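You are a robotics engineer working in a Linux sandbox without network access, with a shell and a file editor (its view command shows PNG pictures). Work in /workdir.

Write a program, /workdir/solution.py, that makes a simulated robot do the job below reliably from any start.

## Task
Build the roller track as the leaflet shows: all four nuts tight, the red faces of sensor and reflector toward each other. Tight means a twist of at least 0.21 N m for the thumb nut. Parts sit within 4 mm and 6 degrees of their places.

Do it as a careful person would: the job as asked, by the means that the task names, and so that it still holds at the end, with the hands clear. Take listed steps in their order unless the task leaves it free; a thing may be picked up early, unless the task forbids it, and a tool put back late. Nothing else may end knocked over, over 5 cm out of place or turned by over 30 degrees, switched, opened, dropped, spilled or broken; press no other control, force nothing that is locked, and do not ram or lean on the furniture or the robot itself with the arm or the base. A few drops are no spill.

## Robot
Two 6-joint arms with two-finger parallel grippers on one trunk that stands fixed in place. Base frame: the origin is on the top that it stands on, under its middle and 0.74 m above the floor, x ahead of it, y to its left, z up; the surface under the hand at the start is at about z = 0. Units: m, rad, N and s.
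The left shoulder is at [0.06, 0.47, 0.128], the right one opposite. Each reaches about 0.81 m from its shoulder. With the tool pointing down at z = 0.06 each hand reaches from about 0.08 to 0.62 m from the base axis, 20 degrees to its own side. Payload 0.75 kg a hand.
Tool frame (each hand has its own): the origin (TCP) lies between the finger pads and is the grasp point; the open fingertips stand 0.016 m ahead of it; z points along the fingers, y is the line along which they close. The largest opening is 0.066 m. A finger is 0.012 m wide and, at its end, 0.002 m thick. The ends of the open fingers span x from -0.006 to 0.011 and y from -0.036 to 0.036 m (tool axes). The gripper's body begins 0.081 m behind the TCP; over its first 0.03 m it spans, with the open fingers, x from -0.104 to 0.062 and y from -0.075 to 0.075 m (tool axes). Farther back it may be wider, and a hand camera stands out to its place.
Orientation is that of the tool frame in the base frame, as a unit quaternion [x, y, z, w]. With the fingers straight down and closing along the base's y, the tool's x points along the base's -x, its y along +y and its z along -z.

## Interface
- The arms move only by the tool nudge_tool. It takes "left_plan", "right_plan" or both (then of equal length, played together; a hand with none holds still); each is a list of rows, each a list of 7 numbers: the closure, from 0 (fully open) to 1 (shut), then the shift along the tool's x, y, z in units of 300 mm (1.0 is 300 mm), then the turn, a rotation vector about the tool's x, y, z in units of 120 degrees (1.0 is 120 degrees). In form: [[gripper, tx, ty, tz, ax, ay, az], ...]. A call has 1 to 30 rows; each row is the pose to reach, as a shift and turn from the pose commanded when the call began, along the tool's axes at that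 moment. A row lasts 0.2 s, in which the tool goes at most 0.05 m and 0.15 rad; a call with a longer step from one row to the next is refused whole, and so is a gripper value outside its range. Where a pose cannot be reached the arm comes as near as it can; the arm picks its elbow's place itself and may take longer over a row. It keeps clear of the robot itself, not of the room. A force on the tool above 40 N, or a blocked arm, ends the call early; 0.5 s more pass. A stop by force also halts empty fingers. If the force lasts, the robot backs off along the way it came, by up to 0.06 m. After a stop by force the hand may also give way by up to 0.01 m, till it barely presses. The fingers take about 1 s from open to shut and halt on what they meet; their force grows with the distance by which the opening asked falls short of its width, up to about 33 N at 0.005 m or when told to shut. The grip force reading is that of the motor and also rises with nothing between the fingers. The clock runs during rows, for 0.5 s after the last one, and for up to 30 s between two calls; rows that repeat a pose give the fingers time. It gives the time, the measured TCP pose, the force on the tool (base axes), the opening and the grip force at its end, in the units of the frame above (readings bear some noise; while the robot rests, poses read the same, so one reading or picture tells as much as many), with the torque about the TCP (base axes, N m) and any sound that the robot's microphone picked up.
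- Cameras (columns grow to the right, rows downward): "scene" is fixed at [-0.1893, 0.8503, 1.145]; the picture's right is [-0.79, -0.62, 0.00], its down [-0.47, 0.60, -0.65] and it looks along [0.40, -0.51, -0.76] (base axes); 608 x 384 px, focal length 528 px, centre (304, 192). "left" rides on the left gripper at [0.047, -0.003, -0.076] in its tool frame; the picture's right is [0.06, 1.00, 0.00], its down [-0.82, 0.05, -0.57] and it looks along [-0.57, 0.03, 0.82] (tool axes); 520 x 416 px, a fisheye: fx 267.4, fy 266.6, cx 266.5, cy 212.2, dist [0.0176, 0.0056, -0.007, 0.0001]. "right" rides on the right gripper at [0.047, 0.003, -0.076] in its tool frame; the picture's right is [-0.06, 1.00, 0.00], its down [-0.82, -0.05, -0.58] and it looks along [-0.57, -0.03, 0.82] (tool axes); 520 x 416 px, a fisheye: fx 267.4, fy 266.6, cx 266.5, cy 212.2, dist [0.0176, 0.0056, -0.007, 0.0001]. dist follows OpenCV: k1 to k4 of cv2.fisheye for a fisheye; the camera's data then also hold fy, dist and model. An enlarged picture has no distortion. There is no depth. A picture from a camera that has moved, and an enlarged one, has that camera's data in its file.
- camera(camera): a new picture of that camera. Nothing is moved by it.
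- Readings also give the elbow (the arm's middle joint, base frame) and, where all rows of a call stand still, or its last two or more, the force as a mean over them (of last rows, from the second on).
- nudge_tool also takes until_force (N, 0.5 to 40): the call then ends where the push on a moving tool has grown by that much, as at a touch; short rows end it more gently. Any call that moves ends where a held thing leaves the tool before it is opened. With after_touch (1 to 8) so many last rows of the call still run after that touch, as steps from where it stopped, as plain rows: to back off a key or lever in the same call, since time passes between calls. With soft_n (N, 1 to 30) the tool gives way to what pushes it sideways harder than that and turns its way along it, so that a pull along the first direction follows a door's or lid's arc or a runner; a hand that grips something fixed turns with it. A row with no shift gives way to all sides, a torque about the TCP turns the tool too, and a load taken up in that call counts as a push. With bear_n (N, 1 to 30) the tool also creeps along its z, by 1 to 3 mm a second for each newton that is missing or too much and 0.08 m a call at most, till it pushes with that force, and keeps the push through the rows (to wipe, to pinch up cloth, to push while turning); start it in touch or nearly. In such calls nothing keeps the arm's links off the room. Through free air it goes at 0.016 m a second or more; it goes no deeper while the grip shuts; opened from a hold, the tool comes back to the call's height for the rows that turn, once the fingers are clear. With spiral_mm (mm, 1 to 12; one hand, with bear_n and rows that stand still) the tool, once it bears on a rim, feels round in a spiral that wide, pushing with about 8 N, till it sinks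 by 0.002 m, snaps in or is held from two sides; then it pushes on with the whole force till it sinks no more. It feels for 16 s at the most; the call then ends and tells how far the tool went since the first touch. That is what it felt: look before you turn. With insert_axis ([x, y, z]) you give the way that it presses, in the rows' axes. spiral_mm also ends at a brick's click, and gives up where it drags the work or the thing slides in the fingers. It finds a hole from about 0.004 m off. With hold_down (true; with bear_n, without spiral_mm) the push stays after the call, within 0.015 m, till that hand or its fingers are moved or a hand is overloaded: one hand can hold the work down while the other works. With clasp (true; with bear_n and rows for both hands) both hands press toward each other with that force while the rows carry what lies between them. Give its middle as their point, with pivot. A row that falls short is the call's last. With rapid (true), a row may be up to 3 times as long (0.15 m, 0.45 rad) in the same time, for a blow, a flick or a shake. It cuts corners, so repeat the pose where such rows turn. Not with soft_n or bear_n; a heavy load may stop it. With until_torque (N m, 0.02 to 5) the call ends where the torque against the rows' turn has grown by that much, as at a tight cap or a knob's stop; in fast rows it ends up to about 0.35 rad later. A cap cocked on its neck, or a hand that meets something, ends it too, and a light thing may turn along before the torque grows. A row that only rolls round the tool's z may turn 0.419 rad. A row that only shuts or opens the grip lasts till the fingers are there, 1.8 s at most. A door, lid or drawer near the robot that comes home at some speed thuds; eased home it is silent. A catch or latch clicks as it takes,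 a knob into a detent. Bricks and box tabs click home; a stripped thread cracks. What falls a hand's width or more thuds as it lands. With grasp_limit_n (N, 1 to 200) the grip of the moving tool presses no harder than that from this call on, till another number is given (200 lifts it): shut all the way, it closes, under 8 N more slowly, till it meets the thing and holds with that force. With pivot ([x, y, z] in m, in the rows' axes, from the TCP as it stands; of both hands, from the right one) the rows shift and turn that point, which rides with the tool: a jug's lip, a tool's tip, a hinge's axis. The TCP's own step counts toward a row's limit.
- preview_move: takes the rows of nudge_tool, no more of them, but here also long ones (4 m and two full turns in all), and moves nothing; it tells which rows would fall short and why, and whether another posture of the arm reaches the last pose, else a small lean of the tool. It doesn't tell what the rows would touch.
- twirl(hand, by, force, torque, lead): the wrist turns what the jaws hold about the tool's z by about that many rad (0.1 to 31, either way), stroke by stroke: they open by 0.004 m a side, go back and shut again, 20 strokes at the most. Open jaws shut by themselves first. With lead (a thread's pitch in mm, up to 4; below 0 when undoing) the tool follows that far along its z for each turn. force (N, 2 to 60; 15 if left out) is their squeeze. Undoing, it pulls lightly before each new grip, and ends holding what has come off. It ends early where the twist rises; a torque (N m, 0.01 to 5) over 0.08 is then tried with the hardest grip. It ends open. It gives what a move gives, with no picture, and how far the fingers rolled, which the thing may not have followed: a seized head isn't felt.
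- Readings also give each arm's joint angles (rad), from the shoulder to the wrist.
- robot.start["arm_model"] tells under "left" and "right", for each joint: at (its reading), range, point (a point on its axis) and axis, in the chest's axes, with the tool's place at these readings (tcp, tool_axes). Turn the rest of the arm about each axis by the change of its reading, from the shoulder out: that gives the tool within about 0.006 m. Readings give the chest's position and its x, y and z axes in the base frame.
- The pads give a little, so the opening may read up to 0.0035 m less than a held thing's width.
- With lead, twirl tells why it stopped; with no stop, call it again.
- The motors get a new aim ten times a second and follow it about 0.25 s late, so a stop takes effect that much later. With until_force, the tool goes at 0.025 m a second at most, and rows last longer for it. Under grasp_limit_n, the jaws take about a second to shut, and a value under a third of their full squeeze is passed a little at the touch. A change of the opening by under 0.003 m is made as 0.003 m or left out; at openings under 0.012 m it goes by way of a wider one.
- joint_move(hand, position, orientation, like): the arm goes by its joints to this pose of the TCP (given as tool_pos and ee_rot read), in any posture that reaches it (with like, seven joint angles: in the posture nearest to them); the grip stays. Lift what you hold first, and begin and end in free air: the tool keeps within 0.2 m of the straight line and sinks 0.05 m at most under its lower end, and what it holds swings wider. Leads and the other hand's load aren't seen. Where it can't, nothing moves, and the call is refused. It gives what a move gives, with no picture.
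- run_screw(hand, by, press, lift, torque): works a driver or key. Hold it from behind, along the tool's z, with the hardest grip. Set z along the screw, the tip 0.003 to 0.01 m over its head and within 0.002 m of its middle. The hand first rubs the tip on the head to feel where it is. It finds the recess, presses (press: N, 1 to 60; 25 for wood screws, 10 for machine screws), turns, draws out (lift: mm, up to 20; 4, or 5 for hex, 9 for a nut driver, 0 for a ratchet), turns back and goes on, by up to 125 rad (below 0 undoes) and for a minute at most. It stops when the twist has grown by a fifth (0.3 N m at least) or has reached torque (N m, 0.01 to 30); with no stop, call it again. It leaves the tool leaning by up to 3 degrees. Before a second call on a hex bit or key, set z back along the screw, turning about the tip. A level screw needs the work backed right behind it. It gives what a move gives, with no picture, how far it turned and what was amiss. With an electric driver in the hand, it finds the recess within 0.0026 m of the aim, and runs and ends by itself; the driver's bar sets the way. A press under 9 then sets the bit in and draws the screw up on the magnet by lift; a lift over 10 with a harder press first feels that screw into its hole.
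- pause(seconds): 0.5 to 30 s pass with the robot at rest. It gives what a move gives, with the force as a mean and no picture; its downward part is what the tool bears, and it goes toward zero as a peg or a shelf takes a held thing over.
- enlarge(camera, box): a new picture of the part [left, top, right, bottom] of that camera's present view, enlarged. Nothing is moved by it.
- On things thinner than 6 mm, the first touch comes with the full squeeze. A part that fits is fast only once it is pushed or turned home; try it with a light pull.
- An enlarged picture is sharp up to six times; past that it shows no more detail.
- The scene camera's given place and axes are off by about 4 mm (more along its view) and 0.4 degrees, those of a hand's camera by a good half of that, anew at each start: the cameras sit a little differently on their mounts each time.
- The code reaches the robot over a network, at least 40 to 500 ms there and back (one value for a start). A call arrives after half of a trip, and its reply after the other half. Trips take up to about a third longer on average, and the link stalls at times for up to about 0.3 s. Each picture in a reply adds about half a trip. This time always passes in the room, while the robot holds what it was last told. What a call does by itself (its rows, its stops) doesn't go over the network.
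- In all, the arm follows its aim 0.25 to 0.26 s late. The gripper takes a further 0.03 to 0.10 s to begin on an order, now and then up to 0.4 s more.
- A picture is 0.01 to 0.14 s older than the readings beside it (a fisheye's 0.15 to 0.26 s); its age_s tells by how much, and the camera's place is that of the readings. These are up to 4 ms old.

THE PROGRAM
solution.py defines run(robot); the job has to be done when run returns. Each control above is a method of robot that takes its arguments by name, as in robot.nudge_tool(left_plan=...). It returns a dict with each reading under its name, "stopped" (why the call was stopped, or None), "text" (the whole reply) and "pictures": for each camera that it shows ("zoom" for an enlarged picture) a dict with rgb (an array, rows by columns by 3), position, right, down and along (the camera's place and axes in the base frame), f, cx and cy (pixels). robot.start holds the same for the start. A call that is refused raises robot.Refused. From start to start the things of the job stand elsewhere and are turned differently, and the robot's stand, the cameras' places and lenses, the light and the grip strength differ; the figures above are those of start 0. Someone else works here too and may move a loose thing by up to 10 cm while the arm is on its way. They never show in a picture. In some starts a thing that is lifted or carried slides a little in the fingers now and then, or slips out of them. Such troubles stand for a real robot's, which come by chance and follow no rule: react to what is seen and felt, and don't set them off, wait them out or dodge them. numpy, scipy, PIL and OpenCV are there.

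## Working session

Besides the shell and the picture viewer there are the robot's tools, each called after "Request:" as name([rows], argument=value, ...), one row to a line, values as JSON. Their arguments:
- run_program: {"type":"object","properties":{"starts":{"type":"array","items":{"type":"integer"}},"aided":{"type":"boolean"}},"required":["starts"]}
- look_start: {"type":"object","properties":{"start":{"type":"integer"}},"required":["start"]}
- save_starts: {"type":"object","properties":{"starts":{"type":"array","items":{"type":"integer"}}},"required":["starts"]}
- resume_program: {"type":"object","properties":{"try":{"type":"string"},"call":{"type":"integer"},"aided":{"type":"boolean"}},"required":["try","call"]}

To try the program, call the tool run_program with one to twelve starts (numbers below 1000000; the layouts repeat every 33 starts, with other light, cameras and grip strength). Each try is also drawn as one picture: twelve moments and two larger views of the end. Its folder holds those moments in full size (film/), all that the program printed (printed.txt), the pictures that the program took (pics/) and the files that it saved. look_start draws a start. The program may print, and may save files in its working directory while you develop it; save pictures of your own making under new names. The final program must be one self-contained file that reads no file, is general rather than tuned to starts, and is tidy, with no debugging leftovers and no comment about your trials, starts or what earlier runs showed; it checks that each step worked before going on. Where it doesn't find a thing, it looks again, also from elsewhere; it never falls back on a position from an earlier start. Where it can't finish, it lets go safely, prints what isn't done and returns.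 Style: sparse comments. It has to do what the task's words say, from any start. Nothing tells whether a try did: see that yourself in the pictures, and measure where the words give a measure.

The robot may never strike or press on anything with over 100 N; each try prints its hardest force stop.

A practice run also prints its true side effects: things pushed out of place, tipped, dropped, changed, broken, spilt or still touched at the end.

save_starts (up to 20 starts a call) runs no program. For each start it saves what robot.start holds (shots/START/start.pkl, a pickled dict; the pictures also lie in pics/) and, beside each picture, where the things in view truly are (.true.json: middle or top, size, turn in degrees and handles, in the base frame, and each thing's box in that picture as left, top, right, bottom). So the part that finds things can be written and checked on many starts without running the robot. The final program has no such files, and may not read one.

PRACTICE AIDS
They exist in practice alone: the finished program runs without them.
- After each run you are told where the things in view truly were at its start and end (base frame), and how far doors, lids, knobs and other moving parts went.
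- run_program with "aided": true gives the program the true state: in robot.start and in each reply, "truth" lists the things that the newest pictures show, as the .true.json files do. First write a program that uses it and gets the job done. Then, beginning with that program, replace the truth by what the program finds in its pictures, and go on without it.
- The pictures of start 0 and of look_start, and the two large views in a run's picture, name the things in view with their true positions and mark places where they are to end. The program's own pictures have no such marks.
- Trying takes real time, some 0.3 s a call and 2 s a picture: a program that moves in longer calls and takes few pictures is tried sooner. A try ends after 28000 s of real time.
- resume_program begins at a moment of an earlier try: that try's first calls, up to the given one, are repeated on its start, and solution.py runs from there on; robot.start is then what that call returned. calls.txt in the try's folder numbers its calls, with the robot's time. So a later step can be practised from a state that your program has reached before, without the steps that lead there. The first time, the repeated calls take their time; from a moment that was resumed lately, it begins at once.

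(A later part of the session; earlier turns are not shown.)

View /tmp/m121b.png

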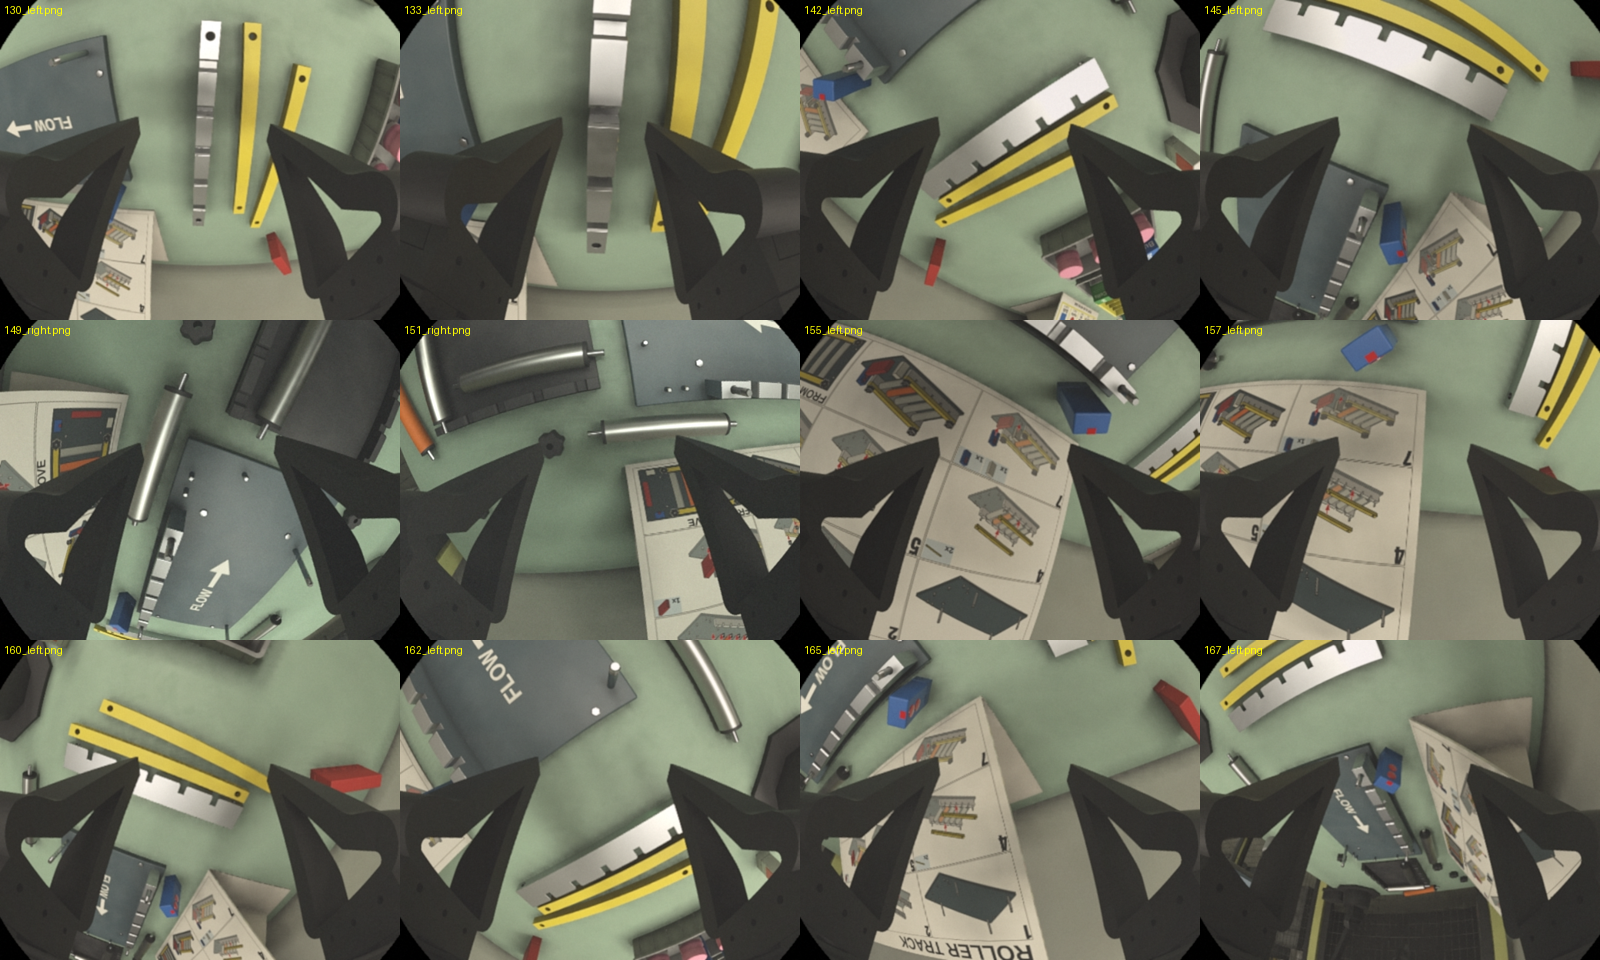

